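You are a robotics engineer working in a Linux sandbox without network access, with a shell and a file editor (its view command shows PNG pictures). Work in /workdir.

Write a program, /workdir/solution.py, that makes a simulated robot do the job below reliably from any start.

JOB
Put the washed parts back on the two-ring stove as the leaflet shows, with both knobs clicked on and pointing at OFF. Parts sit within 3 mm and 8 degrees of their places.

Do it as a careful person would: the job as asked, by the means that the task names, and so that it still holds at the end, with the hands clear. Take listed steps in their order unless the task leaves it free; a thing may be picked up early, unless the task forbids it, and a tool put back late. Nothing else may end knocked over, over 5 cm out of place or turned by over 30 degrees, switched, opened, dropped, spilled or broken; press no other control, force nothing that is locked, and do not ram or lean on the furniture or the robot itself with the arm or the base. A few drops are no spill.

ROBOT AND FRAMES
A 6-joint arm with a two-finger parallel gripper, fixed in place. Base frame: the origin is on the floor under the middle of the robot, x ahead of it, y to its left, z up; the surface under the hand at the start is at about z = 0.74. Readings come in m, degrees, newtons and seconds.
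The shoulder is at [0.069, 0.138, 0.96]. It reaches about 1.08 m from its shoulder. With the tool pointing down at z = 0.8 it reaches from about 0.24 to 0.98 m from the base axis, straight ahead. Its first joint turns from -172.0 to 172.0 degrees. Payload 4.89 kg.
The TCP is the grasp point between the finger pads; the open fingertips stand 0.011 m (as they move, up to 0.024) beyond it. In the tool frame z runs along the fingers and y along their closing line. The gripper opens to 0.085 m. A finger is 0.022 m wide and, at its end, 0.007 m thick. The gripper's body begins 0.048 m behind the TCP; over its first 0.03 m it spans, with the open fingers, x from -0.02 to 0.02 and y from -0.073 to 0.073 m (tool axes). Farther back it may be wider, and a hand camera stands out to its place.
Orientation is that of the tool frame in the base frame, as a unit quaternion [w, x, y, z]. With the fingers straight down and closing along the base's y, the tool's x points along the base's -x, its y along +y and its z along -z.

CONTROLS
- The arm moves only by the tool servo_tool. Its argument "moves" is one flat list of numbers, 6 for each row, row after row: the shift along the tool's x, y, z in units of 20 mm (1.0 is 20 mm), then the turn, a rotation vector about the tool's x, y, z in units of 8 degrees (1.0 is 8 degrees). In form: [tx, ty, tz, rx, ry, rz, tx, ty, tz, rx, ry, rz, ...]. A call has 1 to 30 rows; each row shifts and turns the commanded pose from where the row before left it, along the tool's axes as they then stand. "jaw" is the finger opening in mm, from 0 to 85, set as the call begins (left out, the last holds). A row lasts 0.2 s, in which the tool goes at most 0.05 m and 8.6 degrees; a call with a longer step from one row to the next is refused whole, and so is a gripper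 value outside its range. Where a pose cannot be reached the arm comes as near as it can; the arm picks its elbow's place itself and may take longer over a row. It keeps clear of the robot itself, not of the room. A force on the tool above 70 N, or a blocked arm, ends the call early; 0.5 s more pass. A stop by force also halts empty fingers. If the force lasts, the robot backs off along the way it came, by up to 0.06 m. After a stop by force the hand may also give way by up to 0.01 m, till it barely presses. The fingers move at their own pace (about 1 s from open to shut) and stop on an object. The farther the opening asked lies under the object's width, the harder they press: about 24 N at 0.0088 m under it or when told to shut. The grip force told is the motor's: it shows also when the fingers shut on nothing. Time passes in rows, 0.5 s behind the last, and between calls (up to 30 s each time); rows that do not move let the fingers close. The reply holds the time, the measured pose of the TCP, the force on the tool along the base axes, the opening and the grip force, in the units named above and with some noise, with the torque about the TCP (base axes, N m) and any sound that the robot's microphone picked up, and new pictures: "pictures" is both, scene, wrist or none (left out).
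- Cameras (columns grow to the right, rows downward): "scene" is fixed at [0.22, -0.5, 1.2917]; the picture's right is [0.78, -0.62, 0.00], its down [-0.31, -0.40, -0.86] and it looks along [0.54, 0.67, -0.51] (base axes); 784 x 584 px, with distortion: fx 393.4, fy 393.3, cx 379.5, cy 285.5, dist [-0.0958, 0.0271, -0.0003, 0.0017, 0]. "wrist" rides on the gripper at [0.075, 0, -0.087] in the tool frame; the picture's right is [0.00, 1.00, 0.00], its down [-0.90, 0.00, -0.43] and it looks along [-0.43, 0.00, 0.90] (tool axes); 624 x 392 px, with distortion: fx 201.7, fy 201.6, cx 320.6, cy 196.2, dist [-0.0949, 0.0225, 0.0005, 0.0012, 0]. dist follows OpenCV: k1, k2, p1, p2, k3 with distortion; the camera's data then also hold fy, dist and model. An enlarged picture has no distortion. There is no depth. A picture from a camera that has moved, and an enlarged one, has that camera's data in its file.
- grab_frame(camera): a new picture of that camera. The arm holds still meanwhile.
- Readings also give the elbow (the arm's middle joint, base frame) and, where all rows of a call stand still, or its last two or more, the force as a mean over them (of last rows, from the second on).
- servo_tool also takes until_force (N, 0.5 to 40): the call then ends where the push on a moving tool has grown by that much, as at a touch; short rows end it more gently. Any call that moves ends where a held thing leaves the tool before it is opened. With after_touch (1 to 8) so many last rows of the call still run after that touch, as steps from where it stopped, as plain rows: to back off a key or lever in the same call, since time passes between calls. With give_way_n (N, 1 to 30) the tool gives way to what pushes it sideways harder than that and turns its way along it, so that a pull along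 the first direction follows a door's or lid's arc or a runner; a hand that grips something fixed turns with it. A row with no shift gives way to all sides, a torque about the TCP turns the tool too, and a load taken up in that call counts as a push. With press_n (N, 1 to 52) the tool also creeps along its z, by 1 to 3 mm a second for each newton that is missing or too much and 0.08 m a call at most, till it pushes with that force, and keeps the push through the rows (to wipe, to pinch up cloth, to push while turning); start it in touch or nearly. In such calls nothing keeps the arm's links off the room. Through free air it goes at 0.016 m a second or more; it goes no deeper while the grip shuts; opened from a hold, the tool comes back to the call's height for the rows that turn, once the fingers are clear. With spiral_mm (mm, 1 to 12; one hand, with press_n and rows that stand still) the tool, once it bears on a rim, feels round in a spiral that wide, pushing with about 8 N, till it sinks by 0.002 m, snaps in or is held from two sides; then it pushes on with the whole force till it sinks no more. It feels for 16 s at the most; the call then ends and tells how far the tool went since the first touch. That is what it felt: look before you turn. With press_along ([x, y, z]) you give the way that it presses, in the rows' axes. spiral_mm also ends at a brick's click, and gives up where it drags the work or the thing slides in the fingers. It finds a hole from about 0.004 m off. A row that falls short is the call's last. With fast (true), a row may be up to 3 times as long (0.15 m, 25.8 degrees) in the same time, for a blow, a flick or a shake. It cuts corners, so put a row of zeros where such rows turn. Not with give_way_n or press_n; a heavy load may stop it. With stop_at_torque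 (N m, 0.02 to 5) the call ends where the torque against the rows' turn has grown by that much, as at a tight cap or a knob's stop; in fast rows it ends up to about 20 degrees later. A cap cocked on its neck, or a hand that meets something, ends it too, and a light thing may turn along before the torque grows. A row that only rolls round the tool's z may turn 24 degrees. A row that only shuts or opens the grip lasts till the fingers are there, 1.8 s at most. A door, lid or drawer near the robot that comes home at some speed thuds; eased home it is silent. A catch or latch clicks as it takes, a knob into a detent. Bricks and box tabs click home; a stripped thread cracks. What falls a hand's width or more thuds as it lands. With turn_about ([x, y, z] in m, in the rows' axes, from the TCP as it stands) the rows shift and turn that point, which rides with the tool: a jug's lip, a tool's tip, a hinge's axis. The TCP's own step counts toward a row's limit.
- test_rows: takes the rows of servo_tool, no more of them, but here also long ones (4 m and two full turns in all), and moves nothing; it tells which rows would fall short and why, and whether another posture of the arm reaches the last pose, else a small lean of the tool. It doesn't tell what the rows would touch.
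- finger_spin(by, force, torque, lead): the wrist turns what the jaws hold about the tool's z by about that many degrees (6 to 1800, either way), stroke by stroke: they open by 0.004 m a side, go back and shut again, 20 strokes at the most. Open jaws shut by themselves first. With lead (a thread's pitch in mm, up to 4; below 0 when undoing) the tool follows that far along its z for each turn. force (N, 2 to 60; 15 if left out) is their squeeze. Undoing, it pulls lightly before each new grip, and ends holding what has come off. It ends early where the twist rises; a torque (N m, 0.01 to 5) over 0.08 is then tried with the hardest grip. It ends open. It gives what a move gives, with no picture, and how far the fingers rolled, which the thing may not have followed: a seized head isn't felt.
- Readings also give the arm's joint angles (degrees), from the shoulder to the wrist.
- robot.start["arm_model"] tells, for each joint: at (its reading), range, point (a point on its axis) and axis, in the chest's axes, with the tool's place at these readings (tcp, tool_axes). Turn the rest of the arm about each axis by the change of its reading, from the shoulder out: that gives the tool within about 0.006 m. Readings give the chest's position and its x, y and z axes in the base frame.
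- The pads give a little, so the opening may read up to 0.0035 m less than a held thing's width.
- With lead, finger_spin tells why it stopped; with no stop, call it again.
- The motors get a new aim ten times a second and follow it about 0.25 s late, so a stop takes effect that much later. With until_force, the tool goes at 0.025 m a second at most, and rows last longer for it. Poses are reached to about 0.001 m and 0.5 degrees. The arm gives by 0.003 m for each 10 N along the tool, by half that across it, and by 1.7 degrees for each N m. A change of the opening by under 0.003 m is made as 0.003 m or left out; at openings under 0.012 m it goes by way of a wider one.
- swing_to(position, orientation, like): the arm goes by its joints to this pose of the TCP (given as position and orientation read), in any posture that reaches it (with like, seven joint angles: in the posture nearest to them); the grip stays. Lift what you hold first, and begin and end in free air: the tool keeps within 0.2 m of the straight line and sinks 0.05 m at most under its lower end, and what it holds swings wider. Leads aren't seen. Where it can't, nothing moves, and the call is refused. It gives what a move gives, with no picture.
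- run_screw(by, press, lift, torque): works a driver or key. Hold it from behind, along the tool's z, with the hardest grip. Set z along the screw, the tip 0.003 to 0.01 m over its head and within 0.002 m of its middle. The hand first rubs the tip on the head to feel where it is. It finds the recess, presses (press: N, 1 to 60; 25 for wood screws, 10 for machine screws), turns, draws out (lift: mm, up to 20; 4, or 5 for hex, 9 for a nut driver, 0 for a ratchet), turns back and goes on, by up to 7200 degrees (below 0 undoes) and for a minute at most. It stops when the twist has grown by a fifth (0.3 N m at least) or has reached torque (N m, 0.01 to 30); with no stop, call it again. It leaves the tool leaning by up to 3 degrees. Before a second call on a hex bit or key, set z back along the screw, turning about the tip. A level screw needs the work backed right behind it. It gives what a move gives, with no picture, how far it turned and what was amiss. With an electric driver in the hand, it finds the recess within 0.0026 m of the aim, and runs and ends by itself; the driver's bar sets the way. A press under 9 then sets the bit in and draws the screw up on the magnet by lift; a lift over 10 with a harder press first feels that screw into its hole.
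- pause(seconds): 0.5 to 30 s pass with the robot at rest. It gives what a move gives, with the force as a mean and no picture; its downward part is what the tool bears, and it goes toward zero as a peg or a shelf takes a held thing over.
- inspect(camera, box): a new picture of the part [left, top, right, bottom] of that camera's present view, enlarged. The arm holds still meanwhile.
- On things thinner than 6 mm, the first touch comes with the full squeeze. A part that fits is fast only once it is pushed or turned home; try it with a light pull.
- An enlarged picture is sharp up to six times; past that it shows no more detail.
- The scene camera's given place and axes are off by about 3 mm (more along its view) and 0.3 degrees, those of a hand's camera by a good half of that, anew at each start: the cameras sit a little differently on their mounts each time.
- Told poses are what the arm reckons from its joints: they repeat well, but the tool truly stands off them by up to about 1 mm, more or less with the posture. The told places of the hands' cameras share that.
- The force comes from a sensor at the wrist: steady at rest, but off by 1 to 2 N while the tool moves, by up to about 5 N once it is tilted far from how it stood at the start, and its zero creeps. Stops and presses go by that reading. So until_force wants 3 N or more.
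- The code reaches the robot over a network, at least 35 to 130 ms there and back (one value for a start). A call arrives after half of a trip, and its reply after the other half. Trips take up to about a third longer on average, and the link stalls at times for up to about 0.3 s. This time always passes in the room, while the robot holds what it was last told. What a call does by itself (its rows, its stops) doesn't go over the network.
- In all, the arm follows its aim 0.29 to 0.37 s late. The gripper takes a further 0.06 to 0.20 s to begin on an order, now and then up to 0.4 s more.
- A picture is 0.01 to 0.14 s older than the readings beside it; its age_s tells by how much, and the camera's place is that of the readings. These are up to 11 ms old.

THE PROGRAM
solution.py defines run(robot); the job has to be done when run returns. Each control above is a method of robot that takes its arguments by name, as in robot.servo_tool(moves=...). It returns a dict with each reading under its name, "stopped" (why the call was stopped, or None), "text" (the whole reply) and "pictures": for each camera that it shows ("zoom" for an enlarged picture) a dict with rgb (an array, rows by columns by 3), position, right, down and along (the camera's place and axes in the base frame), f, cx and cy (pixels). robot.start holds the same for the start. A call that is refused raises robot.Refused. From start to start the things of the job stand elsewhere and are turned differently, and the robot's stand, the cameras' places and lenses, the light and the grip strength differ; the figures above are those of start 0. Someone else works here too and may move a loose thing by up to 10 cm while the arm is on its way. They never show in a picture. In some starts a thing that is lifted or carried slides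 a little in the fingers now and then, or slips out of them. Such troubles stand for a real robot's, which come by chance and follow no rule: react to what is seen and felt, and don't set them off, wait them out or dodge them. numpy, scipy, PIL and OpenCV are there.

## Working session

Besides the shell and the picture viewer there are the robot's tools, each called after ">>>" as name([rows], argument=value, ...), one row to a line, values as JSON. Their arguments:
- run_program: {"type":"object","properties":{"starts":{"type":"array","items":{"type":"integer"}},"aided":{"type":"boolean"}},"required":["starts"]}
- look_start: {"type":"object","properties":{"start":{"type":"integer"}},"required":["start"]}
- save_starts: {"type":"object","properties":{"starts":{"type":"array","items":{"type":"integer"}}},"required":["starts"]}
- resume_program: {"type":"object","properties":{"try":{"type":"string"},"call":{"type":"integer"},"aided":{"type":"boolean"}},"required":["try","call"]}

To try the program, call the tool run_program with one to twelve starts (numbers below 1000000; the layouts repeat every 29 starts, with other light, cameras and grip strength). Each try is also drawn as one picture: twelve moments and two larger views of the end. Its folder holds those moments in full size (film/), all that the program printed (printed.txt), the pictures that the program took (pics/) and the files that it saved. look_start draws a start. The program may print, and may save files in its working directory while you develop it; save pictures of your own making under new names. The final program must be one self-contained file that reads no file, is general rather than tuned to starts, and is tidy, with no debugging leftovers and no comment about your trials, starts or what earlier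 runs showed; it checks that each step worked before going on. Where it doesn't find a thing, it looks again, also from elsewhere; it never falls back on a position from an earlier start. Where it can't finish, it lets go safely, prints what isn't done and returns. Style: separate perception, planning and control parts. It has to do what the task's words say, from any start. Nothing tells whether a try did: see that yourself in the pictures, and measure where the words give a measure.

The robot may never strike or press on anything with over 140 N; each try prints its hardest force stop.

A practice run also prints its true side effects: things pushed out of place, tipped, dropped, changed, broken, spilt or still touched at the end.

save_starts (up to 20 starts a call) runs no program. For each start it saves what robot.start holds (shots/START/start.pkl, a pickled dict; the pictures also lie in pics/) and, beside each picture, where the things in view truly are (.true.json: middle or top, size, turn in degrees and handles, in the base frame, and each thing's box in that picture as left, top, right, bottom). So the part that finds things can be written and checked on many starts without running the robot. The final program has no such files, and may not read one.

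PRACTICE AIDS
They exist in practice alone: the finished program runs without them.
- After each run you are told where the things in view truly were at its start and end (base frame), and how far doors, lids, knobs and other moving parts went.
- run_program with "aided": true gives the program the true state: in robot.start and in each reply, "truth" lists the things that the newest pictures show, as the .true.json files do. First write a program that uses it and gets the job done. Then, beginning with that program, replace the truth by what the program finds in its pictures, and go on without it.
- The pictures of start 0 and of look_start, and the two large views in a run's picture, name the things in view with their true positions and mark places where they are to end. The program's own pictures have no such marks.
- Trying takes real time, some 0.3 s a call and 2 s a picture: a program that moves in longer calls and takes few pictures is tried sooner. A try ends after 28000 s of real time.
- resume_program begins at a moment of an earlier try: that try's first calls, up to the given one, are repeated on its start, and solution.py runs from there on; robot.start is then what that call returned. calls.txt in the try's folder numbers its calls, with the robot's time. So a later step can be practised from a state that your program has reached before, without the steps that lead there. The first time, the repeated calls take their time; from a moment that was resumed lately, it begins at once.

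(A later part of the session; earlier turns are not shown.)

```bash
cd /workdir && cat dev/p3_scene.py
```

```text
class Relief:
    """The height of everything known, on a grid of 1 mm in the stove's frame."""
    LOW, HIGH = np.array([-0.45, -0.75]), np.array([0.5, 0.75])

    def __init__(self, frame, floor):
        self.frame, self.floor = frame, floor
        self.heights = np.full(np.round((self.HIGH - self.LOW) / MM).astype(int), floor, np.float32)

    def _cells(self, points):
        cells = np.round((self.frame.local(points)[..., :2] - self.LOW) / MM).astype(int)
        return tuple(np.moveaxis(np.clip(cells, 0, np.array(self.heights.shape) - 1), -1, 0))

    def _with_heights(self, heights):
        relief = copy.copy(self)
        relief.heights = heights
        return relief

    def with_things(self, things):
        marks = np.full_like(self.heights, self.floor)
        for shape, pose in things:
            points = pose.apply(shape.skin)
            np.maximum.at(marks, self._cells(points), points[:, 2])
        marks = cv2.morphologyEx(marks, cv2.MORPH_CLOSE, np.ones((5, 5), np.uint8))
        return self._with_heights(np.maximum(self.heights, marks))

    def with_wall(self, xs, ys, top):
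        heights = self.heights.copy()
        low, high = np.round((np.column_stack([xs, ys]) - self.LOW) / MM).astype(int).clip(0)
        heights[low[0]:high[0], low[1]:high[1]] = top
        return self._with_heights(heights)

    def grown(self, margin):
        """The relief with everything wider by this many mm."""
        brush = cv2.getStructuringElement(cv2.MORPH_ELLIPSE, (2 * margin + 1, 2 * margin + 1))
        return self._with_heights(cv2.dilate(self.heights, brush))

    def shrunk(self):
        """The relief with everything 2 mm narrower, so that a snug fit doesn't count as resting on the rim."""
        return self._with_heights(cv2.erode(self.heights, np.ones((5, 5), np.uint8)))

    def under(self, points):
        return self.heights[self._cells(points)]

    def clearance(self, points):
        """How far these points can sink before one of them touches."""
        return float((points[:, 2] - self.under(points)).min())


@dataclass(eq=False)
class Part:
    kind: Kind
    pose: Pose
    views: list                 # the latest pictures that show it in this pose
    seat: Seat = None
    doubtful: bool = False

    @property
    def thing(self):
        return self.kind.shape, self.pose

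    @property
    def middle(self):
        return self.pose.apply(self.kind.shape.middle)

    def crowds(self, other):
        """Whether the two would take up the same room. A small part can lie in or under a wide one."""
        radii = self.kind.shape.radius, other.kind.shape.radius
        room = 0.7 * sum(radii) if max(radii) < 0.05 or min(radii) > 0.05 else 0.012
        return np.linalg.norm(self.middle - other.middle) < room


# The shares of a part's edges and of its finish that pictures have to confirm.
CLEAR, FAIR, FAINT = (0.6, 0.5), (0.48, 0.4), (0.35, 0.0)


class Evidence:
    """How well some views bear out that a part of a kind lies in a pose."""

    def __init__(self, kind, pose, views):
        seen = [SeenEdges(kind.shape, pose, view) for view in views]
        self.found = np.mean([edges.found() for edges in seen])
        self.expected = np.mean([edges.lengths.sum() for edges in seen])
        self.finish = np.mean([finish_share(kind, pose, view) for view in views])
        self.share = self.found / max(self.expected, 0.03)
        self.merit = (self.found - 0.6 * (self.expected - self.found)) * (0.2 + 0.8 * self.finish)

    def reaches(self, level):
        return self.share > level[0] and self.finish >= level[1]


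def finish_share(kind, pose, view):
    """The share of the part's outline in the picture that has the colour of its finish."""
    skin = pose.apply(kind.shape.skin)
    pixels = np.round(view.project(skin[view.shows(skin)])).astype(int)
    if len(pixels) < 20:
        return 0.0
    (left, top), (right, bottom) = pixels.min(axis=0), pixels.max(axis=0) + 1
    mask = np.zeros((bottom - top + 40, right - left + 40), np.uint8)
    mask[pixels[:, 1] - top + 20, pixels[:, 0] - left + 20] = 1
    gap = 2 * min(int(2.2 * MM / view.pixel_size(pose.p)), 12) + 3
    mask = cv2.erode(cv2.dilate(mask, np.ones((gap, gap), np.uint8)), np.ones((gap + 2, gap + 2), np.uint8))
    colours = view.rgb[top:bottom, left:right][mask[20:-20, 20:-20] > 0].astype(float)
    if len(colours) < 20:
        return 0.0
    red, green, blue = colours.T
    bright = colours.max(axis=1)
    grey = np.ptp(colours, axis=1) < 0.25 * bright + 10
    yellow = (red - blue > np.interp(bright, (150, 240), (0.4, 0.08)) * red) & (red > 0.9 * green)
    fits = {"brass": yellow, "steel": grey, "black": (grey & (bright < 175)) | (bright < 75)}
    return float(fits[kind.finish].mean())


def with_mark_ahead(kind, pose, views):
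    """A knob's pose, turned round if its white stripe shows at the other end."""
    if kind is not KNOB:
        return pose

    def stripe(view, pose):
        lines = [pose.apply(np.array([(x, y, 23) for x in range(6, 14)]) * MM) for y in (0, -3.3, 3.3)]
        middle, left, right = (np.sqrt(view.colours(line).mean(axis=1) + 10) for line in lines)
        return np.mean((middle - np.maximum(left, right)).clip(0) * view.shows(lines[0]))

    other = pose @ at(0, 0, 0, 180)
    return other if sum(stripe(view, other) - stripe(view, pose) for view in views) > 0.5 else pose


def fit_part(kind, pose, views):
    """Aligns a part that lies about here. One view says little about height, so that is held."""
    height = 1.0 if len(views) == 1 else 5.0
    pose = align(kind.shape, pose, views, (2.5, 1.5, 1.0, 0.6), leeway((8, 8, height), (6, 6, 15)))
    return with_mark_ahead(kind, pose, views)


def fit_resting(kind, pose, views, ground):
    """Aligns a part once more, level if it nearly is, and resting on the ground if it nearly does."""
    shape, middle = kind.shape, pose.apply(kind.shape.middle)
    tilt = 6.0
    if pose.tilt < 5 and shape.radius * np.radians(pose.tilt) < 3 * MM:
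        R, tilt = rot_between(pose.axis, UP) @ pose.R, 0.05
        pose = Pose(R, middle - R @ shape.middle)
    gap = ground.shrunk().clearance(pose.apply(shape.skin))
    height = 3.0
    if abs(gap) < 5 * MM:
        sight = middle - views[0].camera.p
        pose, height = pose.shifted(-gap * sight / sight[2]), 0.15
    return align(shape, pose, views, (1.0, 0.6), leeway((3, 3, height), (tilt, tilt, 10)))


def fit_held(kind, held, tool, view):
    """The part's pose in the tool frame, or None. It may have slid or pivoted since it lay at `held`."""
    def trial(guess, tolerances, shift, turn):
        pose = align(kind.shape, guess, [view], tolerances, leeway(shift, turn, tool.R))
        return pose, Evidence(kind, pose, [view])

    expected = tool @ held
    pose, evidence = trial(expected, (1.2, 0.7, 0.4), (1.0, 0.6, 0.3), (0.7, 0.7, 0.7))
    stayed = evidence.reaches(FAINT) and np.less(misfit(kind, pose, expected), (1.6, 3)).all()
    best, bar = (pose, 1.2 * evidence.merit) if stayed else (None, 0.0)
    moves = [(0, sag, pivot) for sag in range(0, 13, 3) for pivot in range(-16, 17, 8)]
    for aside, sag, pivot in moves + [(aside, 0, 0) for aside in range(-15, 16, 3) if aside]:
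        guess = (tool @ Pose(rot_y(pivot), np.array([aside * MM, 0, 0])) @ held).raised(-sag * MM)
        pose, evidence = trial(guess, (1.5, 1.0, 0.6), (1.0, 0.6, 1.5), (1.0, 2.0, 1.0))
        merit = evidence.merit * (1 - abs(pivot) / 160 - 0.04 * (aside != 0))
        if merit > bar and evidence.share > FAIR[0]:
            best, bar = pose, merit
    return best and tool.inverse() @ with_mark_ahead(kind, best, [view])


def misfit(kind, pose, target):
    """How far a part is from a target pose: (mm, degrees)."""
    off = target.inverse() @ pose
    turn = abs(wrap(heading(off.R[:, 0]), kind.period)) if kind.period else 0.0
    return np.linalg.norm(off.apply(kind.shape.middle) - kind.shape.middle) / MM, max(off.tilt, turn)


@functools.lru_cache(maxsize=None)
def attitudes(kind, thorough):
    """Rotations in which to look for a part, so close together that its rim moves by under 1 cm between them."""
    step = np.degrees(9 * MM / kind.shape.radius)
    tilts = kind.usual_tilts
    if thorough:
        tilts = [*np.arange(0, 36, step), 180] if kind.shape.radius > 0.05 else np.linspace(0, 180, int(180 / step) + 1)
    spins = np.linspace(0, kind.period, int(kind.period / step) + 1, endpoint=False)
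    return [rot_z(azimuth) @ rot_y(tilt) @ rot_z(spin - azimuth) for tilt in tilts for spin in spins for azimuth in
            np.linspace(0, 360, int(360 * np.sin(np.radians(tilt)) / step) + 1, endpoint=False)]


class Finder:
    """Tries parts in many attitudes at the round places of one view."""
    BINS = 8

    def __init__(self, view, ground):
        self.view, self.ground = view, ground
        self.pixel = view.pixel_size(view.on_level(view.size / 2, ground.floor + 0.02)[0])
        w, c, s = np.moveaxis(view.edges, -1, 0)
        width = max(1.3 * MM / self.pixel, 1.0)
        layers = []
        for doubled in np.arange(self.BINS) * 2 * np.pi / self.BINS:
            layer = w * (np.maximum(c * np.cos(doubled) + s * np.sin(doubled), 0) / (w + 1e-6)) ** 4
            layers.append(np.minimum(cv2.GaussianBlur(layer, (0, 0), width) * width * 3, 1))
        self.layers = np.array(layers)

    def resting(self, shape, R, pixel):
        """The pose in which the shape rests on the ground with its middle at this pixel."""
        skin, z = (shape.skin[::7] - shape.middle) @ R.T, self.ground.floor + 0.09
        for _ in range(2):
            middle = self.view.on_level(pixel, z)[0]
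            z -= self.ground.clearance(skin + middle)
        return Pose(R, self.view.on_level(pixel, z)[0] - R @ shape.middle)

    def best_shift(self, shape, R, pixel):
        """How well the shape fits in this attitude near the pixel, and at which pixel best."""
        pose = self.resting(shape, R, pixel)
        index = np.arange(0, len(shape.points), 3)
        index = index[~shape.hides(shape.points[index], pose.local(self.view.camera.p))]
        uv, normal, _, _ = self.view.across(pose.apply(shape.points[index]), shape.tangents[index] @ R.T)
        bins = np.round(np.arctan2(normal[:, 1], normal[:, 0]) / np.pi * self.BINS).astype(int) % self.BINS
        steps = np.arange(-7, 8) * max(1.5 * MM, shape.radius / 25) / self.pixel
        u, v = (np.clip(np.round(uv[:, i, None] + steps).astype(int), 0, self.view.size[i] - 1) for i in (0, 1))
        support = self.layers[bins[:, None, None], v[:, None, :], u[:, :, None]]
        scores = np.tensordot(shape.lengths[index], support - 0.3, 1)
        i, j = np.unravel_index(scores.argmax(), scores.shape)
        return scores[i, j], pixel + [steps[i], steps[j]]

    def guesses(self, place, kind, thorough):
        """The likeliest poses for a part of this kind at a round place."""
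        pixel = self.view.project(place)
        tried = [(*self.best_shift(kind.shape, R, pixel), R) for R in attitudes(kind, thorough)]
        best = sorted(tried, key=lambda trial: -trial[0])[:6 if thorough else 3]
        if not any(trial is tried[0] for trial in best):
            best.append(tried[0])
        return [self.resting(kind.shape, R, pixel) for score, pixel, R in best if score > 0]


class Scene:
    """What is known of the stove, its board and the parts."""

    def __init__(self, stove):
        self.stove, self.board, self.parts = stove, stove @ BOARD_UNDER_STOVE, []
        self.last_seen, self.suspects = {}, {}
        self.bare = Relief(stove, self.board.p[2] - BOARD_THICKNESS).with_things([(BOARD, self.board)])
        self.fixed = self.bare.with_things([(STOVE, stove)])

    def move_stove(self, stove):
        for part in self.seated():
            part.pose = stove @ self.stove.inverse() @ part.pose
        self.stove, self.fixed = stove, self.bare.with_things([(STOVE, stove)])

    def seated(self):
        return [part for part in self.parts if part.seat]

    def built(self):
        """The stove with the parts that sit on it, as one shape."""
        return Assembly([(STOVE, at(0, 0, 0))] + [(part.kind.shape, self.stove.inverse() @ part.pose)
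                                                  for part in self.seated()])

    def loose(self, kind):
        return [part for part in self.parts if part.kind is kind and not part.seat]

    def filled(self, seat):
        return any(part.seat is seat for part in self.parts)

    def missing(self):
        return [kind for kind in KINDS if sum(part.kind is kind for part in self.parts) < kind.count]

    def forget(self, part):
        self.parts.remove(part)
        self.last_seen[part.kind] = part.middle

    def without(self, parts):
        scene = copy.copy(self)
        scene.parts = [part for part in self.parts if part not in parts]
        return scene

    def relief(self):
        return self.fixed.with_things(part.thing for part in self.parts)

    def among_others(self, view, part=None):
        return view.behind([(STOVE, self.stove)] + [other.thing for other in self.parts if other is not part])

    def stove_in(self, view):
        """The stove's pose as this view has it, which takes out the arm's small errors; None if it isn't there."""
        built = self.built()
        pose = align(built, self.stove, [view], (2, 1.2, 0.7, 0.5), leeway(0.7, (0.02, 0.02, 0.1)))
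        seen = SeenEdges(built, pose, view)
        there = seen.found() > 0.4 * max(seen.lengths.sum(), 0.1) and np.linalg.norm(pose.p - self.stove.p) < 3 * MM
        return pose if there else None

    def seen_on_seat(self, seat, expected, view):
        """(the part, its misfit) where the view shows a part of the seat's kind about where expected, else None."""
        stove = self.stove_in(view.behind([(seat.kind.shape, expected)])) or self.stove
        target, sight = stove @ self.stove.inverse() @ expected, self.among_others(view)
        pose = align(seat.kind.shape, target, [sight], (2.5, 1.5, 1.0, 0.6), leeway((3, 3, 0.4), (2, 2, 6)))
        pose = with_mark_ahead(seat.kind, pose, [sight])
        off = misfit(seat.kind, pose, target)
        if not Evidence(seat.kind, pose, [sight]).reaches((FAINT[0], FAIR[1]) if off[0] < 2 else FAIR):
            return None
        return Part(seat.kind, pose, [sight]), off

    def review(self, view):
        """Refits the loose parts that the view shows well, and forgets those that are no longer there."""
        for part in [part for part in self.parts if not part.seat]:
            sight = self.among_others(view, part)
            if sight.coverage(*part.thing) < 0.7:
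                continue
            pose = fit_part(part.kind, part.pose, [sight])
            evidence = Evidence(part.kind, pose, [sight])
            stayed = not part.doubtful and misfit(part.kind, pose, part.pose)[0] < 2.5
            if not evidence.reaches(FAINT if stayed else FAIR):
                self.forget(part)
                continue
            views = [sight] + part.views[:2]
            joint = fit_part(part.kind, pose, views)
            if Evidence(part.kind, joint, [sight]).share > 0.85 * evidence.share and \
                    Evidence(part.kind, joint, views).reaches(FAIR):
                pose, part.views = joint, views
            else:
                part.views = [sight]
            part.pose, part.doubtful = fit_resting(part.kind, pose, part.views, self.without([part]).relief()), False

    def discover(self, views, thorough=False):
        """Adds the missing parts that these views show clearly, and notes a suspect for those that they hint at."""
        known = [(STOVE, self.stove), (BOARD, self.board)] + [part.thing for part in self.parts]
        views = [self.among_others(view).unexplained(known) for view in views]
        ground, missing = self.relief(), self.missing()
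        guesses = [(seat.kind, self.stove @ seat.pose) for seat in SEATS if thorough and seat.kind in missing]
        for wide in (False, True):
            kinds = [kind for kind in missing if (kind is SUPPORT) == wide]
            for place, finder in self._round_places(views, ground, wide) if kinds else ():
                guesses += [(kind, pose) for kind in kinds for pose in finder.guesses(place, kind, thorough)]
        candidates = filter(None, (self._weigh(kind, pose, views) for kind, pose in guesses))
        claimed, suspects = [part for part in self.parts if not part.seat], {}
        for _, evidence, part in sorted(candidates, key=lambda candidate: -candidate[0]):
            if evidence.reaches(FAIR) and part.kind in self.missing() and not any(map(part.crowds, claimed)):
                claimed.append(part)
                if evidence.reaches(CLEAR):
                    part.pose = fit_resting(part.kind, part.pose, part.views, ground)
                    self.parts.append(part)
                else:
                    suspects.setdefault(part.kind, replace(part, doubtful=True))
        self.suspects.update(suspects)

    @staticmethod
    def _round_places(views, ground, wide):
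        """Each round place on the table once, with the finder of the view that has it nearest its middle."""
        radii, blur, most = ((66, 69, 72, 75), 5, 3) if wide else (range(12, 32, 2), 3, 12)
        places = []
        for view in views:
            finder = Finder(view, ground)
            for place in round_places(view, ground.floor + 0.02, radii, blur, most):
                if PART_SPAN[0] < ground.frame.local(place)[0] < PART_SPAN[1]:
                    places.append((np.abs(view.project(place) / view.size - 0.5).max(), place, finder))
        kept = []
        for _, place, finder in sorted(places, key=lambda entry: entry[0]):
            if all(np.linalg.norm(place - other) > 0.012 for other, _ in kept):
                kept.append((place, finder))
        return kept

    @staticmethod
    def _weigh(kind, pose, views):
        """(rank, evidence, part) for a guess. A tilted ring can look like a level one; the level one is likelier."""
        shares = [view.coverage(kind.shape, pose) for view in views]
        if max(shares) < 0.5:
            return None
        views = [view for view, share in zip(views, shares) if share >= min(0.9, max(shares))]
        pose = fit_part(kind, pose, views)
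        evidence = Evidence(kind, pose, views)
        return evidence.merit * (1.1 if pose.tilt < 6 else 1.0), evidence, Part(kind, pose, views)
```

```bash
cd /workdir && for d in runs/014_*; do echo "== $d"; grep -v "^ " $d/printed.txt | grep -v ": seated" ; grep -E "cal|stopped in|left the|press_n|thud|click" $d/printed.txt | grep -v "{'until_force': 4} stopped in row [89]" | cut -c1-190; done
```

```text
== runs/014_start100
right small flame ring: the part didn't come up in the fingers
right small cover: the hand had no way to the part
All parts are back on the stove.
    . 26s {'until_force': 3.5} stopped in row 13: touch [] [757.1, 181.3, 817.9] [0.0, 1.7, 1.7] w 0.0851
  cal ([825.5, 178.8, 806.6], [-0.0, -0.0, -0.0]) ([-1.8, 0.4, 2.8], [-0.2, -0.1, 0.1])
    . 85s {'until_force': 4} stopped in row 11: touch [] [745.9, 267.2, 843.0] [0.6, 1.3, 1.2] w 0.012
    . 87s {'press_n': 22}  ['heard: snap'] [745.8, 267.9, 841.5] [-6.0, 0.1, 21.5] w 0.012
    . 124s {'until_force': 4} stopped in row 11: touch [] [745.5, 91.5, 843.7] [-0.2, 0.7, 0.4] w 0.012
    . 127s {'press_n': 22}  ['heard: snap'] [745.4, 91.8, 842.5] [-5.7, 1.9, 21.7] w 0.012
    . 161s {'until_force': 4} stopped in row 12: touch [] [853.0, 267.1, 833.8] [-0.2, 1.4, -0.6] w 0.0409
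    . 190s {'until_force': 4} stopped in row 11: touch [] [853.4, 92.3, 834.0] [0.2, 0.9, 1.1] w 0.0403
    . 223s {'until_force': 4} stopped in row 12: touch [] [849.6, 267.0, 838.8] [-0.4, 1.1, 0.3] w 0.0552
    . 258s {'until_force': 4} stopped in row 12: touch [] [853.8, 91.0, 842.1] [-0.2, 0.8, 1.2] w 0.0431
    . 316s {'until_force': 20} stopped in row 4: the held thing left the tool; the commanded pose is now the measured one [] [654.5, -221.9, 790.7] [0.2, 1.3, -0.2] w 0.0255
== runs/014_start101
left drip pan: the part didn't come up in the fingers
All parts are back on the stove.
    . 25s {'until_force': 3.5} stopped in row 12: touch [] [712.6, 231.5, 818.0] [-0.3, 0.5, 1.1] w 0.0851
  cal ([774.4, 231.5, 806.7], [0.1, -0.0, -0.1]) ([0.4, -0.3, -1.5], [0.1, 0.0, -0.3])
    . 83s {'until_force': 4} stopped in row 11: touch [] [694.8, 317.8, 843.6] [-0.3, -0.6, 0.8] w 0.0122
    . 86s {'press_n': 22}  ['heard: snap'] [695.0, 317.8, 842.3] [-5.4, -1.5, 21.2] w 0.0122
    . 117s {'until_force': 4} stopped in row 10: touch [] [694.8, 142.0, 843.6] [-0.2, 0.3, 0.1] w 0.0122
    . 119s {'press_n': 22}  ['heard: snap'] [694.4, 142.0, 842.1] [-5.8, 0.1, 22.8] w 0.0122
    . 141s {'until_force': 20} stopped in row 4: the held thing left the tool; the commanded pose is now the measured one [] [615.2, 512.3, 793.8] [-0.1, -0.4, -0.2] w 0.0067
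    . 174s {'until_force': 4} stopped in row 11: touch [] [803.5, 317.8, 833.9] [0.1, -0.3, 0.7] w 0.0406
    . 203s {'until_force': 4} stopped in row 12: touch [] [802.4, 142.3, 833.6] [-0.7, 0.0, 1.0] w 0.0413
    . 237s {'until_force': 4} stopped in row 12: touch [] [796.8, 315.9, 845.2] [1.0, 0.2, 1.1] w 0.0557
    . 270s {'until_force': 4} stopped in row 7: touch [] [801.2, 142.3, 851.3] [0.0, -0.5, -0.1] w 0.0442
    . 273s {'press_n': 9}  [] [802.2, 141.8, 845.2] [4.2, -1.5, 0.0] w 0.0442
    . 305s {'until_force': 4} stopped in row 7: touch [] [803.9, 318.0, 857.1] [-0.2, -0.5, 0.4] w 0.055
== runs/014_start104
All parts are back on the stove.
    . 25s {'until_force': 3.5} stopped in row 11: touch [] [711.5, 229.6, 817.6] [-0.4, 0.2, 0.9] w 0.0851
  cal ([773.5, 229.7, 806.5], [-0.0, 0.0, -0.3]) ([-1.0, 0.3, -4.5], [0.1, -0.1, 0.2])
    . 87s {'until_force': 4} stopped in row 11: touch [] [695.3, 317.8, 843.6] [0.2, 0.3, 0.5] w 0.012
    . 89s {'press_n': 22}  ['heard: snap'] [694.7, 318.1, 842.1] [-6.9, -1.6, 23.7] w 0.012
    . 126s {'until_force': 4} stopped in row 7: touch [] [696.0, 142.4, 852.3] [0.5, 0.3, 0.4] w 0.012
    . 128s {'press_n': 9}  [] [696.0, 142.4, 843.3] [-1.6, 0.3, 9.6] w 0.012
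    . 132s {'press_n': 22}  ['heard: snap'] [695.9, 142.3, 842.0] [-5.6, 0.4, 22.7] w 0.012
    . 166s {'until_force': 4} stopped in row 12: touch [] [801.6, 318.1, 833.7] [0.5, 0.3, 0.5] w 0.042
    . 196s {'until_force': 4} stopped in row 12: touch [] [801.2, 142.5, 833.9] [-0.1, 0.6, 1.1] w 0.0416
    . 233s {'until_force': 4} stopped in row 12: touch [] [802.3, 318.6, 838.9] [0.0, 0.1, 0.8] w 0.0547
    . 309s {'until_force': 3.5} stopped in row 13: touch [] [642.3, -54.3, 780.7] [0.2, 1.5, 0.2] w 0.0435
    . 354s {'until_force': 4} stopped in row 12: touch [] [796.8, 142.1, 843.2] [0.0, 0.7, -0.5] w 0.0431
    . 461s {'press_n': 9}  [] [802.0, 317.4, 864.9] [-1.5, -1.7, 7.9] w 0.0572
    . 474s {'press_n': 9, 'spiral_mm': 3} stopped in row 8: it sank and bears again, or is held from two sides; the commanded pose is now the measured one [] [803.5, 319.8, 862.5] [-0.5, -1.
== runs/014_start112
All parts are back on the stove.
    . 24s {'until_force': 3.5} stopped in row 11: touch [] [755.7, 76.0, 817.3] [-0.4, 0.6, 0.7] w 0.0853
  cal ([824.9, 80.1, 806.2], [0.0, -0.0, 0.0]) ([-0.0, 3.4, -1.2], [-0.1, 0.3, 0.2])
    . 82s {'until_force': 4} stopped in row 7: touch [] [744.5, 167.3, 851.6] [-0.3, 0.8, -0.1] w 0.012
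    . 85s {'press_n': 9}  [] [745.1, 167.2, 842.8] [-0.6, 1.8, 8.4] w 0.012
    . 88s {'press_n': 22}  ['heard: snap'] [744.9, 167.5, 841.8] [-4.4, 1.6, 22.1] w 0.012
    . 119s {'until_force': 4} stopped in row 6: touch [] [743.9, -8.6, 852.2] [-1.1, -0.3, 0.2] w 0.012
    . 121s {'press_n': 9}  [] [743.9, -8.6, 852.1] [-3.4, 0.3, 8.9] w 0.012
    . 125s {'press_n': 9, 'spiral_mm': 3} stopped in row 8: it sank and bears again, or is held from two sides; the commanded pose is now the measured one [] [742.7, -8.1, 843.3] [0.5, 0.0, 
    . 128s {'press_n': 22}  ['heard: snap'] [743.1, -8.2, 842.0] [-5.9, 0.7, 22.4] w 0.012
    . 159s {'until_force': 4} stopped in row 12: touch [] [852.1, 167.0, 833.6] [-0.6, 0.4, 0.5] w 0.042
    . 187s {'until_force': 4} stopped in row 12: touch [] [852.2, -8.2, 834.1] [-0.4, 0.5, -0.2] w 0.0407
    . 220s {'until_force': 4} stopped in row 12: touch [] [848.7, 164.0, 836.8] [0.9, 1.6, 0.2] w 0.0561
    . 254s {'until_force': 4} stopped in row 7: touch [] [853.4, -8.4, 850.1] [-0.5, 0.1, -0.4] w 0.0437
    . 256s {'press_n': 9}  [] [853.1, -8.4, 841.4] [-1.9, 0.5, 7.7] w 0.0437
    . 467s {'until_force': 4} stopped in row 6: touch [] [853.3, -8.6, 885.2] [0.1, -0.3, -0.8] w 0.0592
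    . 469s {'press_n': 9}  [] [853.6, -8.6, 880.4] [-3.5, -0.4, 9.0] w 0.0592
== runs/014_start93
All parts are back on the stove.
    . 24s {'until_force': 3.5} stopped in row 11: touch [] [659.6, 279.9, 817.4] [-0.2, 0.2, 0.5] w 0.0851
  cal ([725.0, 279.8, 806.2], [0.0, -0.0, 0.1]) ([-0.3, 0.1, -2.5], [-0.1, 0.0, 0.1])
    . 83s {'until_force': 4} stopped in row 11: touch [] [644.7, 367.4, 842.8] [0.7, 0.3, 0.5] w 0.0122
    . 85s {'press_n': 22}  ['heard: snap'] [645.0, 367.6, 841.6] [-3.7, 0.2, 21.3] w 0.0122
    . 117s {'until_force': 4} stopped in row 11: touch [] [646.3, 191.8, 843.0] [0.5, -1.0, 0.8] w 0.0122
    . 119s {'press_n': 22}  ['heard: snap'] [646.0, 191.3, 841.7] [-4.3, -1.0, 21.1] w 0.0122
    . 153s {'until_force': 4} stopped in row 11: touch [] [753.5, 367.8, 833.7] [0.3, -0.5, 0.8] w 0.0419
    . 182s {'until_force': 4} stopped in row 12: touch [] [753.3, 191.4, 833.4] [0.5, -0.8, 0.9] w 0.0416
    . 216s {'until_force': 4} stopped in row 12: touch [] [752.1, 367.3, 838.9] [0.6, -0.6, 0.6] w 0.056
    . 255s {'until_force': 4} stopped in row 12: touch [] [747.0, 191.9, 842.3] [0.9, -0.5, 0.8] w 0.0432
== runs/014_start98
right drip pan: the part didn't come up in the fingers
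All parts are back on the stove.
    . 24s {'until_force': 3.5} stopped in row 10: touch [] [708.1, 280.1, 818.0] [0.1, 0.9, 0.5] w 0.0851
  cal ([775.1, 279.3, 806.9], [0.0, -0.0, -0.1]) ([-0.5, 1.5, -4.3], [-0.3, -0.1, 0.0])
    . 84s {'until_force': 4} stopped in row 7: touch [] [695.2, 368.1, 856.7] [0.5, 0.6, 0.6] w 0.012
    . 87s {'press_n': 9}  [] [695.2, 368.0, 848.2] [-1.3, 0.0, 8.3] w 0.012
    . 90s {'press_n': 22}  ['heard: snap'] [694.9, 367.6, 847.2] [-5.0, -1.8, 21.3] w 0.012
    . 123s {'until_force': 4} stopped in row 11: touch [] [695.0, 192.0, 843.4] [0.7, 0.6, 0.7] w 0.012
    . 126s {'press_n': 22}  ['heard: snap'] [695.1, 191.7, 842.1] [-5.9, 0.0, 22.0] w 0.012
    . 159s {'until_force': 4} stopped in row 12: touch [] [802.9, 367.6, 834.8] [-0.1, 0.7, 0.6] w 0.0416
    . 208s {'until_force': 4} stopped in row 12: touch [] [802.8, 191.6, 834.2] [0.0, 0.6, -0.3] w 0.0407
    . 247s {'until_force': 3.5} stopped in row 14: touch [] [635.8, -5.1, 780.0] [-5.7, 2.0, -1.6] w 0.0552
    . 283s {'until_force': 4} stopped in row 12: touch [] [803.8, 367.4, 839.7] [0.2, 0.0, 0.9] w 0.0557
    . 317s {'until_force': 4} stopped in row 12: touch [] [802.7, 191.2, 841.9] [-0.3, 0.6, 0.3] w 0.0437
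```

```bash
cd /workdir && cat dev/p4_kin.py dev/p5_plan.py dev/p6_arm.py
```

```text
HOUSING = np.vstack([circle(58 * np.sin(a), -58 * np.cos(a), count=int(22 * np.sin(a)) + 1)[0]
                     for a in np.radians([0, 20, 40, 65, 90])])


class Kinematics:
    """The arm's joints, in the elbow-up posture that it starts in."""

    def __init__(self, start):
        model = start["arm_model"]
        chest = Pose(np.array(start["chest axes"], float).T, np.array(start["chest position"], float))
        used = [0, 1, 3, 4, 5, 6]
        points = chest.apply(np.array(model["point"])[used])
        side = chest.R @ np.array(model["axis"][1])
        along_tool = chest.R @ np.array(model["axis"][6])
        flat = points - np.outer((points - points[0]) @ side, side)
        self.base = points[0]
        self.upper = np.linalg.norm(flat[2] - flat[1])
        self.fore = np.linalg.norm(flat[3] - flat[2])
        self.offset = (points[4] - points[0]) @ side
        self.link = abs((points[5] - points[4]) @ (chest.R @ np.array(model["axis"][5])))
        self.hand = (chest.apply(model["tcp"]) - points[4]) @ along_tool
        self.roll_limit = min(abs(a) for a in model["range"][6])

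    def solve(self, pose):
        """(base turn, stretch, elevation, wrist pitch, wrist swing, roll) for a tool pose."""
        z = pose.axis
        wrist = pose.p - self.hand * z - self.base
        turn = np.arctan2(wrist[1], wrist[0]) - np.arcsin(min(1.0, self.offset / np.hypot(*wrist[:2])))
        out = np.array([np.cos(turn), np.sin(turn), 0.0])
        side = np.cross(UP, out)
        link = unit(np.cross(z, side))
        end = wrist - self.link * link
        reach, height = end @ out, end[2]
        roll = np.arctan2(np.cross(-link, pose.R[:, 0]) @ z, -link @ pose.R[:, 0])
        return np.array([turn, np.hypot(reach, height), np.arctan2(height, reach),
                         np.arctan2(link[2], link @ out), np.arcsin(np.clip(z @ side, -1, 1)), roll])

    def pose(self, state):
        """The inverse of solve."""
        turn, stretch, elevation, pitch, swing, roll = state
        R = rot([0, 0, turn]) @ rot([0, -pitch, 0])
        arm = np.array([stretch * np.cos(elevation), self.offset, stretch * np.sin(elevation)])
        wrist = self.base + rot([0, 0, turn]) @ arm + self.link * R[:, 0]
        R = R @ rot([swing, 0, 0]) @ TOOL_DOWN @ rot([0, 0, roll])
        return Pose(R, wrist + self.hand * R[:, 2])

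    def spare(self, pose):
        """How much reach is left at this pose, in m; negative where the arm can't or shouldn't go."""
        _, stretch, _, _, swing, roll = self.solve(pose)
        if abs(np.degrees(roll)) > self.roll_limit - 6 or abs(np.degrees(swing)) > 68 or stretch < 0.22:
            return -1.0
        return self.upper + self.fore - 0.004 - stretch

    def within_reach(self, pose):
        """The pose, drawn in towards the robot as far as need be."""
        inward = unit((self.base - pose.p) * [1, 1, 0])
        for _ in range(3):
            pose = pose.shifted(inward * max(0.0, self.solve(pose)[1] - self.upper - self.fore + 0.004))
        return pose

    def bulk(self, pose):
        """Points on the undersides of the wrist's housings and of the forearm."""
        turn, stretch, elevation, pitch, _, _ = self.solve(pose)
        R = rot([0, 0, turn])
        bend = np.arccos(np.clip((self.upper ** 2 + stretch ** 2 - self.fore ** 2) / (2 * self.upper * stretch), -1, 1))
        elbow = self.base + self.upper * R @ [np.cos(elevation + bend), 0, np.sin(elevation + bend)]
        end = self.base + stretch * R @ [np.cos(elevation), 0, np.sin(elevation)]
        wrist = pose.p - self.hand * pose.axis
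        centres = np.vstack([np.linspace(wrist, end + self.offset * R[:, 1], 3), [end + self.offset / 2 * R[:, 1]],
                             np.linspace(end, elbow, 7)[:5]])
        return (centres[:, None] + HOUSING).reshape(-1, 3)

    def path(self, start, goal):
        """A function of 0..1 that leads from one pose to another within the joints' limits."""
        a, b = self.solve(start), self.solve(goal)

        def between(t):
            pose = self.pose(a + (b - a) * t)
            pose.p[2] = start.p[2] + (goal.p[2] - start.p[2]) * t
            return self.within_reach(pose)
        return between



def straight(start, goal):
    turn = rotation_vector(start.R.T @ goal.R)
    return lambda t: Pose(start.R @ rot(turn * t), start.p + (goal.p - start.p) * t)


@functools.lru_cache(maxsize=None)
def hand_points(opening):
    """The hand's skin in the tool frame: the fingers, and the rest."""
    skin = fingers_shape(opening).skin
    return skin[skin[:, 2] > -20 * MM], np.vstack([skin[skin[:, 2] <= -20 * MM][::3], HAND_BODY.skin])


@dataclass(frozen=True)
class Hold:
    """One way to have a part between the pads."""
    grip: Grip
    spin: float                 # of the closing line, about the part's axis
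    lean: float                 # of the tool, about the closing line
    depth: float                # how far the fingertips reach past the middle of the grip, in mm
    aside: float                # how far the middle of the grip is from that of the pads, in mm
    gap: int                    # between each open finger and the part, in mm

    @property
    def opening(self):
        return self.grip.width + 2 * self.gap

    def tool(self):
        """The tool's pose in the part's frame."""
        R = rot_y(self.lean) @ TOOL_DOWN
        contact = np.array([self.grip.off_centre, 0, (self.grip.low + self.grip.high) / 2])
        tcp = contact - R @ [self.aside, 0, finger_reach(self.grip.width) - self.depth]
        return at(0, 0, 0, self.spin) @ Pose(R, tcp * MM)

    @property
    def touch(self):
        """How long the line is along which each pad touches the part, in mm."""
        along = np.linspace(-0.5, 0.5, 21) * (self.grip.high - self.grip.low)
        sin, cos = np.sin(np.radians(self.lean)), np.cos(np.radians(self.lean))
        on_pad = (np.abs(self.aside + along * sin) < 10) & (-along * cos < self.depth)
        return on_pad.mean() * (self.grip.high - self.grip.low)

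    def fouls(self, shape):
        """Whether the hand would meet the part anywhere but at the grip."""
        x, y, z = self.tool.local(shape.skin).T / MM
        x, y, tip = np.abs(x), np.abs(y), finger_reach(self.grip.width)
        pads = (y < self.opening / 2 + 10) & (z < tip + 1.9)
        knuckles = (y < self.opening / 2 + 17) & (z < tip - 4)
        return bool((((x < 13) & (y > self.grip.width / 2 + 0.7) & (pads | knuckles)) | ((x < 24) & (z < -25))).any())


@functools.lru_cache(maxsize=None)
def holds_of(kind):
    """(cost, hold) for all sound holds of a kind, with the closing line along the part's y."""
    holds = []
    for rank, grip in enumerate(kind.grips):
        half = (grip.high - grip.low) / 2
        for lean, depth, aside, gap in itertools.product(range(-140, 141, 5), np.arange(half + 5, -1, -1.0),
                                                         (0, 4, -4, 7, -7), (9, 5)):
            hold = Hold(grip, 0, lean, depth, aside, gap)
            if hold.touch >= 4.4 and not hold.fouls(kind.shape):
                shallow = 0.25 * (half + 5 - depth) + 1.5 * max(0.0, 4 - depth)
                holds.append((30 * rank + shallow + (abs(lean) / 12) ** 2 + aside ** 2 / 6 + 4 * (gap < 9), hold))
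    return holds


@dataclass
class Pick:
    hold: Hold
    tool: Pose

    @property
    def way_out(self):
        """As near to straight up as the part between the fingers allows."""
        return unit(UP - self.tool.R[:, 1] * self.tool.R[2, 1])


class Room:
    """Tells where the hand fits, with a wide and a narrow margin to all but the given parts."""
    MARGINS = {9: 5, 5: 2}

    def __init__(self, scene, kinematics, without=()):
        self.kinematics = kinematics
        relief = scene.without(without).relief()
        for xs, ys, height in (LEAFLET_ZONE, COUNTER_ZONE):
            relief = relief.with_wall(xs, ys, scene.stove.p[2] + height)
        self.reliefs = {gap: relief.grown(margin) for gap, margin in self.MARGINS.items()}
        self.relief = self.reliefs[max(self.MARGINS)]

    def headroom(self, tool, opening, gap=9):
        """How far the hand could sink from this pose, less its margins."""
        fingers, body = hand_points(opening)
        room = self.reliefs[gap].clearance(tool.apply(fingers)) - 1.9 * MM
        if room < 0:
            return room
        return min(room, self.relief.clearance(np.vstack([tool.apply(body), self.kinematics.bulk(tool)])) - 6 * MM)

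    def admits(self, tool, hold):
        """Whether the hand can come down to this pose, and open and shut there."""
        return (self.kinematics.spare(tool) >= 0 and self.kinematics.spare(tool.raised(0.03)) >= 0
                and self.headroom(tool, hold.opening, hold.gap) >= 0 and self.headroom(tool, hold.grip.width, 5) >= 0)


class Planner:
    """Chooses holds and ways that the arm can reach without touching anything."""
    STEEPEST = 56               # the tool's lean from straight down

    def __init__(self, scene, kinematics):
        self.scene, self.kinematics = scene, kinematics

    def route(self, start, goal, opening, load=None):
        """Paths that lead up, across and down. The load is a shape and its pose in the hand."""
        if np.linalg.norm((goal.p - start.p)[:2]) < 0.01 and start.turn_to(goal) < 6:
            return [straight(start, goal)]
        relief = Room(self.scene, self.kinematics).relief
        points = np.vstack(hand_points(opening) + ((load[1].apply(load[0].skin),) if load else ()))
        level = -np.inf
        for tool in map(self.kinematics.path(start, goal), np.linspace(0, 1, 40)):
            swept = tool.apply(points)
            over_loose_parts = swept[:, 2].min() - self.scene.board.p[2] - 0.045
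            room = min(relief.clearance(swept), relief.clearance(self.kinematics.bulk(tool)), over_loose_parts)
            level = max(level, tool.p[2] - room + 0.02)
        first, last = (self.kinematics.within_reach(pose.raised(max(0.0, level - pose.p[2]))) for pose in (start, goal))
        return [straight(start, first), self.kinematics.path(first, last), straight(last, goal)]

    def lifted_clear(self, tool, opening):
        """The pose, raised till the hand is well clear of everything."""
        room = Room(self.scene, self.kinematics)
        while room.headroom(tool, opening) < 0.01:
            tool = tool.raised(0.005)
        return self.kinematics.within_reach(tool)

    def pick(self, part, seat, tool_now):
        """A way to take the part: for its seat if that can be, else for putting it down more handily."""
        return (seat and self.pick_for_seat(part, seat, tool_now)) or self.pick_for_turning(part, tool_now)

    def hindrance(self, part, seat, tool_now):
        """The loose part that keeps the hand from this one, or None."""
        others = [other for other in self.scene.parts if not other.seat and other is not part]
        others.sort(key=lambda other: np.linalg.norm(other.middle - part.middle) - other.kind.shape.radius)
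        for count, other in enumerate(others[:3], 1):
            if Planner(self.scene.without(others[:count]), self.kinematics).pick(part, seat, tool_now):
                return other
        return None

    def pick_for_seat(self, part, seat, tool_now):
        """The best way to take a part so that it can go straight on its seat, or None."""
        there, seatings, known = self._room_at(seat, [part]), self._seatings(seat), {}

        def can_seat(hold):
            key = hold if part.kind.period else replace(hold, spin=0)
            if key not in known:
                known[key] = abs(hold.lean) <= 50 and any(there.admits(pose @ hold.tool, hold) for pose in seatings)
            return known[key]
        return next(self._picks(part, tool_now, can_seat), None)

    def pick_for_turning(self, part, tool_now):
        """The way to take a part in which it can be put down most upright on a free spot, or None."""
        room = Room(self.scene, self.kinematics, [part])
        spots, picks = self._free_spots(part.kind, room), list(self._picks(part, tool_now, lambda hold: True))
        for tilt, pick in itertools.product(range(0, 91, 10), picks):
            if abs(pick.hold.lean) <= self.STEEPEST + tilt and \
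                    self._rest(part.kind, pick.hold, pick.hold.tool.inverse(), [tilt], spots, room):
                return pick
        return None

    def placing(self, hold, held, seat, tool_now):
        """(the part's pose on the seat, the hold with the gap to let go by) as the part lies in the hand, or None."""
        room, roll_now = self._room_at(seat, []), self.kinematics.solve(tool_now)[5]

        def effort(pose):
            roll = self.kinematics.solve(pose @ held.inverse())[5]
            return abs(roll - roll_now) + 0.3 * abs(roll)

        for gap, leniency in ((9, 0.0), (5, 0.0), (9, 1.5 * MM), (5, 1.5 * MM)):
            for pose in sorted(self._seatings(seat), key=effort):
                if room.admits((pose @ held.inverse()).raised(leniency), replace(hold, gap=gap)):
                    return pose, replace(hold, gap=gap)
        return None

    def setting_down(self, kind, hold, held):
        """The most upright pose in which the part in the hand can be put on a free spot, or None."""
        room = Room(self.scene, self.kinematics)
        return self._rest(kind, hold, held, range(0, 181, 10), self._free_spots(kind, room), room)

    def _picks(self, part, tool_now, suits):
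        """Picks whose hold suits, the best first, and one at most for each attitude of the tool."""
        room, roll_now = Room(self.scene, self.kinematics, [part]), self.kinematics.solve(tool_now)[5]
        downhill, options = heading(part.pose.R.T @ UP), []
        for (grip, _), group in itertools.groupby(holds_of(part.kind), lambda entry: (entry[1].grip, entry[1].lean)):
            group = list(group)
            spins = downhill + np.arange(0, 360, 10) if grip.round else np.arange(0, 360, min(part.kind.period, 180))
            for spin in spins:
                hold = replace(group[-1][1], spin=spin, aside=0)
                tool = part.pose @ hold.tool
                steep, slope = 180 - tool.tilt, abs(90 - angle_between(tool.R[:, 1], UP))
                if steep <= self.STEEPEST and slope <= 30 and self.kinematics.spare(tool) > -0.01 and \
                        room.headroom(tool.raised(0.008), hold.opening, hold.gap) >= 0:
                    roll = self.kinematics.solve(tool)[5]
                    cost = (steep / 16) ** 2 + (slope / 6) ** 2 + 0.4 * abs(roll - roll_now) + 0.2 * abs(roll)
                    options += [(cost + own, spin, hold) for own, hold in group]
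        served = set()
        for _, spin, hold in sorted(options, key=lambda option: option[0]):
            if (hold.grip, hold.lean, spin) not in served:
                hold = replace(hold, spin=spin)
                pick = Pick(hold, part.pose @ hold.tool)
                if room.admits(pick.tool, hold) and room.admits(pick.tool.shifted(0.02 * pick.way_out), hold) \
                        and suits(hold):
                    served.add((hold.grip, hold.lean, spin))
                    yield pick

    def _seatings(self, seat):
        """The poses that all count as this seat."""
        return [self.scene.stove @ seat.pose @ at(0, 0, 0, yaw) for yaw in np.arange(0, 360, seat.kind.period or 15)]

    def _room_at(self, seat, without):
        """Parts of the same stack that are narrower than the grip can't meet the pads."""
        inside = [part for part in self.scene.seated() if np.allclose(part.seat.pose.p[:2], seat.pose.p[:2])
                  and 2 * part.kind.shape.radius / MM < seat.kind.grips[0].width - 1.5]
        return Room(self.scene, self.kinematics, without + inside)

    def _free_spots(self, kind, room):
        """Places on the board that are easy to reach and have the most bare wood around them."""
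        level, cell = self.scene.board.p[2], 5 * MM
        around = ndimage.distance_transform_edt(np.abs(room.relief.heights[::5, ::5] - level) < MM) * cell
        spots = []
        for i in np.argwhere((around == ndimage.maximum_filter(around, 9)) & (around > 0.85 * kind.shape.bound)):
            spot = np.r_[room.relief.frame.apply([*(Relief.LOW + i * cell), 0])[:2], level]
            spots.append((min(around[tuple(i)], 0.075) - 0.3 * max(0.0, np.linalg.norm(spot[:2]) - 0.8), spot))
        return [spot for _, spot in sorted(spots, key=lambda entry: -entry[0])[:4]]

    def _rest(self, kind, hold, held, tilts, spots, room):
        """A pose on one of the spots for the part in the hand, tilted about the closing line as little as can be."""
        level = rot_z(90 - heading(held.R[1]))
        for tilt, spot in itertools.product(tilts, spots):
            turns = [rot_z(yaw) @ rot_y(side * tilt) @ level for yaw in range(0, 360, 30) for side in (1, -1)]
            turns = [R for R in turns if (R @ held.R[2])[2] < -np.cos(np.radians(self.STEEPEST))]
            if kind is KNOB:
                turns.sort(key=lambda R: -R[:, 0] @ self.scene.stove.R[:, 0])
            for R in turns:
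                lowest = ((kind.shape.skin - kind.shape.middle) @ R[2]).min()
                pose = Pose(R, spot - UP * lowest - R @ kind.shape.middle)
                if room.admits(pose @ held.inverse(), hold):
                    return pose
        return None


def backed_off(tool):
    """The pose from which the camera sees what lies between the fingers at the given one."""
    return tool.shifted(-0.07 * tool.axis)


def lookout(kinematics, mount, target, distance, yaw=0.0, slant=20.0):
    """A tool pose whose camera sees the target from this distance, clear of the fingers."""
    bearing = heading(target - kinematics.base)
    for outward in range(0, 60, 5):
        sight = rot_z(bearing) @ rot_y(-outward) @ rot_z(yaw - bearing) @ rot_y(-slant)
        R = sight @ rot_y(14) @ TOOL_DOWN
        pose = Pose(R, target + distance * sight[:, 2] - R @ mount.p)
        if kinematics.spare(pose) > 0.02:
            break
    return pose


class Setback(Exception):
    """A step didn't work; the job goes on after a fresh look."""


class Arm:
    """Moves the tool and the fingers, and reads what they feel."""
    STILL = [0.0] * 6

    def __init__(self, robot):
        self.robot, self.reading = robot, robot.start
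        self.aim, self.clicked = self.pose, False

    @property
    def pose(self):
        w, x, y, z = self.reading["orientation"]
        return Pose(Rotation.from_quat([x, y, z, w]).as_matrix(), np.array(self.reading["position"], float))

    @property
    def opening(self):
        return int(np.clip(round(self.reading["width"] / MM), 0, 85))

    @property
    def upward_force(self):
        return self.reading["force"][2]

    def holds(self, grip):
        return -3.7 < self.reading["width"] / MM - grip.width < 2.5

    def follow(self, paths):
        """Goes along free paths, one after the other."""
        for path in paths:
            goal = path(1.0)
            if np.linalg.norm(goal.p - self.aim.p) > 0.2 * MM or self.aim.turn_to(goal) > 0.1:
                if not self._run(self._rows(path, 0.045, eased=True), goal):
                    raise Setback(f"a move was stopped ({self.reading['stopped']})")
                if np.linalg.norm(self.pose.p - goal.p) > 0.015:
                    self.rest()
                    raise Setback("the arm fell short of its aim")

    def feel_towards(self, goal, force, step):
        """Goes straight to the goal or till it meets this force; tells whether it got there."""
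        return self._run(self._rows(straight(self.aim, goal), step, eased=False), goal, until_force=force)

    def press_down(self, force, spiral=None):
        """Pushes straight down, feeling round for the hole if asked to, and then takes the load off again."""
        unloaded = self.upward_force
        options = {"spiral_mm": spiral} if spiral else {}
        self._run([self.STILL] * 8, None, press_n=force, press_along=list(map(float, -self.pose.R[2])), **options)
        lowest = self.pose
        for _ in range(4):
            load = self.upward_force - unloaded
            if load < 2.5:
                break
            self.aim = self.pose
            self._run(self._rows(straight(self.aim, self.aim.raised(0.38 * MM * load)), 0.004, eased=False), None)
        return lowest

    def set_opening(self, opening):
        self._run([self.STILL], self.aim, jaw=float(min(opening, 85)))

    def rest(self):
        """Lets the arm come to a stand, and takes its pose as the point to go on from."""
        self._run([self.STILL], None)

    def _rows(self, path, step, eased):
        """Rows for servo_tool that follow a path from the present aim."""
        ts = np.linspace(0, 1, 21)
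        poses = [path(t) for t in ts]
        effort = np.cumsum([0] + [max(np.linalg.norm(b.p - a.p) / step, a.turn_to(b) / 7.5, 1e-9)
                                  for a, b in zip(poses, poses[1:])])
        count = int(np.ceil(effort[-1])) + (2 if eased and effort[-1] > 0.2 else 0)
        pace = np.minimum(np.minimum(np.arange(1, count + 1), np.arange(count, 0, -1)), 3 if eased else 1)
        poses = [self.aim] + [path(t) for t in np.interp(np.cumsum(pace) / pace.sum() * effort[-1], effort, ts)]
        return [[*a.local(b.p) / 0.02, *np.degrees(rotation_vector(a.R.T @ b.R)) / 8] for a, b in zip(poses, poses[1:])]

    def _run(self, rows, goal, **options):
        for first in range(0, len(rows), 30):
            moves = [float(value) for row in rows[first:first + 30] for value in row]
            self.reading = self.robot.servo_tool(moves=moves, **options)
            self.clicked |= any(line.startswith("heard") and ("snap" in line or "click" in line)
                                for line in self.reading["text"].splitlines())
            if self.reading["stopped"]:
                self.aim = self.pose
                return False
        self.aim = goal or self.pose
        return True


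class Eye:
    """The wrist camera."""

    def __init__(self, robot, arm):
        self.robot, self.arm = robot, arm
        self.lens = View(robot.start["pictures"]["wrist"])
        self.mount = arm.pose.inverse() @ self.lens.told
        self.correction = at(0, 0, 0)

    def whole_view(self):
        self.arm.rest()
        return self._view(self.robot.grab_frame(camera="wrist")["pictures"]["wrist"])

    def view_of(self, point, field):
        """An enlarged view that is `field` metres high at the point."""
        self.arm.rest()
        self.lens.camera = self.arm.pose @ self.mount
        height = np.clip(field / self.lens.pixel_size(point), 68, self.lens.size[1])
        half = self.lens.size / self.lens.size[1] * height / 2
        middle = np.clip(self.lens.project(point), half, self.lens.size - half)
        box = [int(round(edge)) for edge in (*(middle - half), *(middle + half))]
        return self._view(self.robot.inspect(camera="wrist", box=box)["pictures"]["zoom"])

    def _view(self, picture):
        view = View(picture, self.correction)
        view.in_the_way = [(fingers_shape(self.arm.opening), self.arm.pose)]
        return view
```

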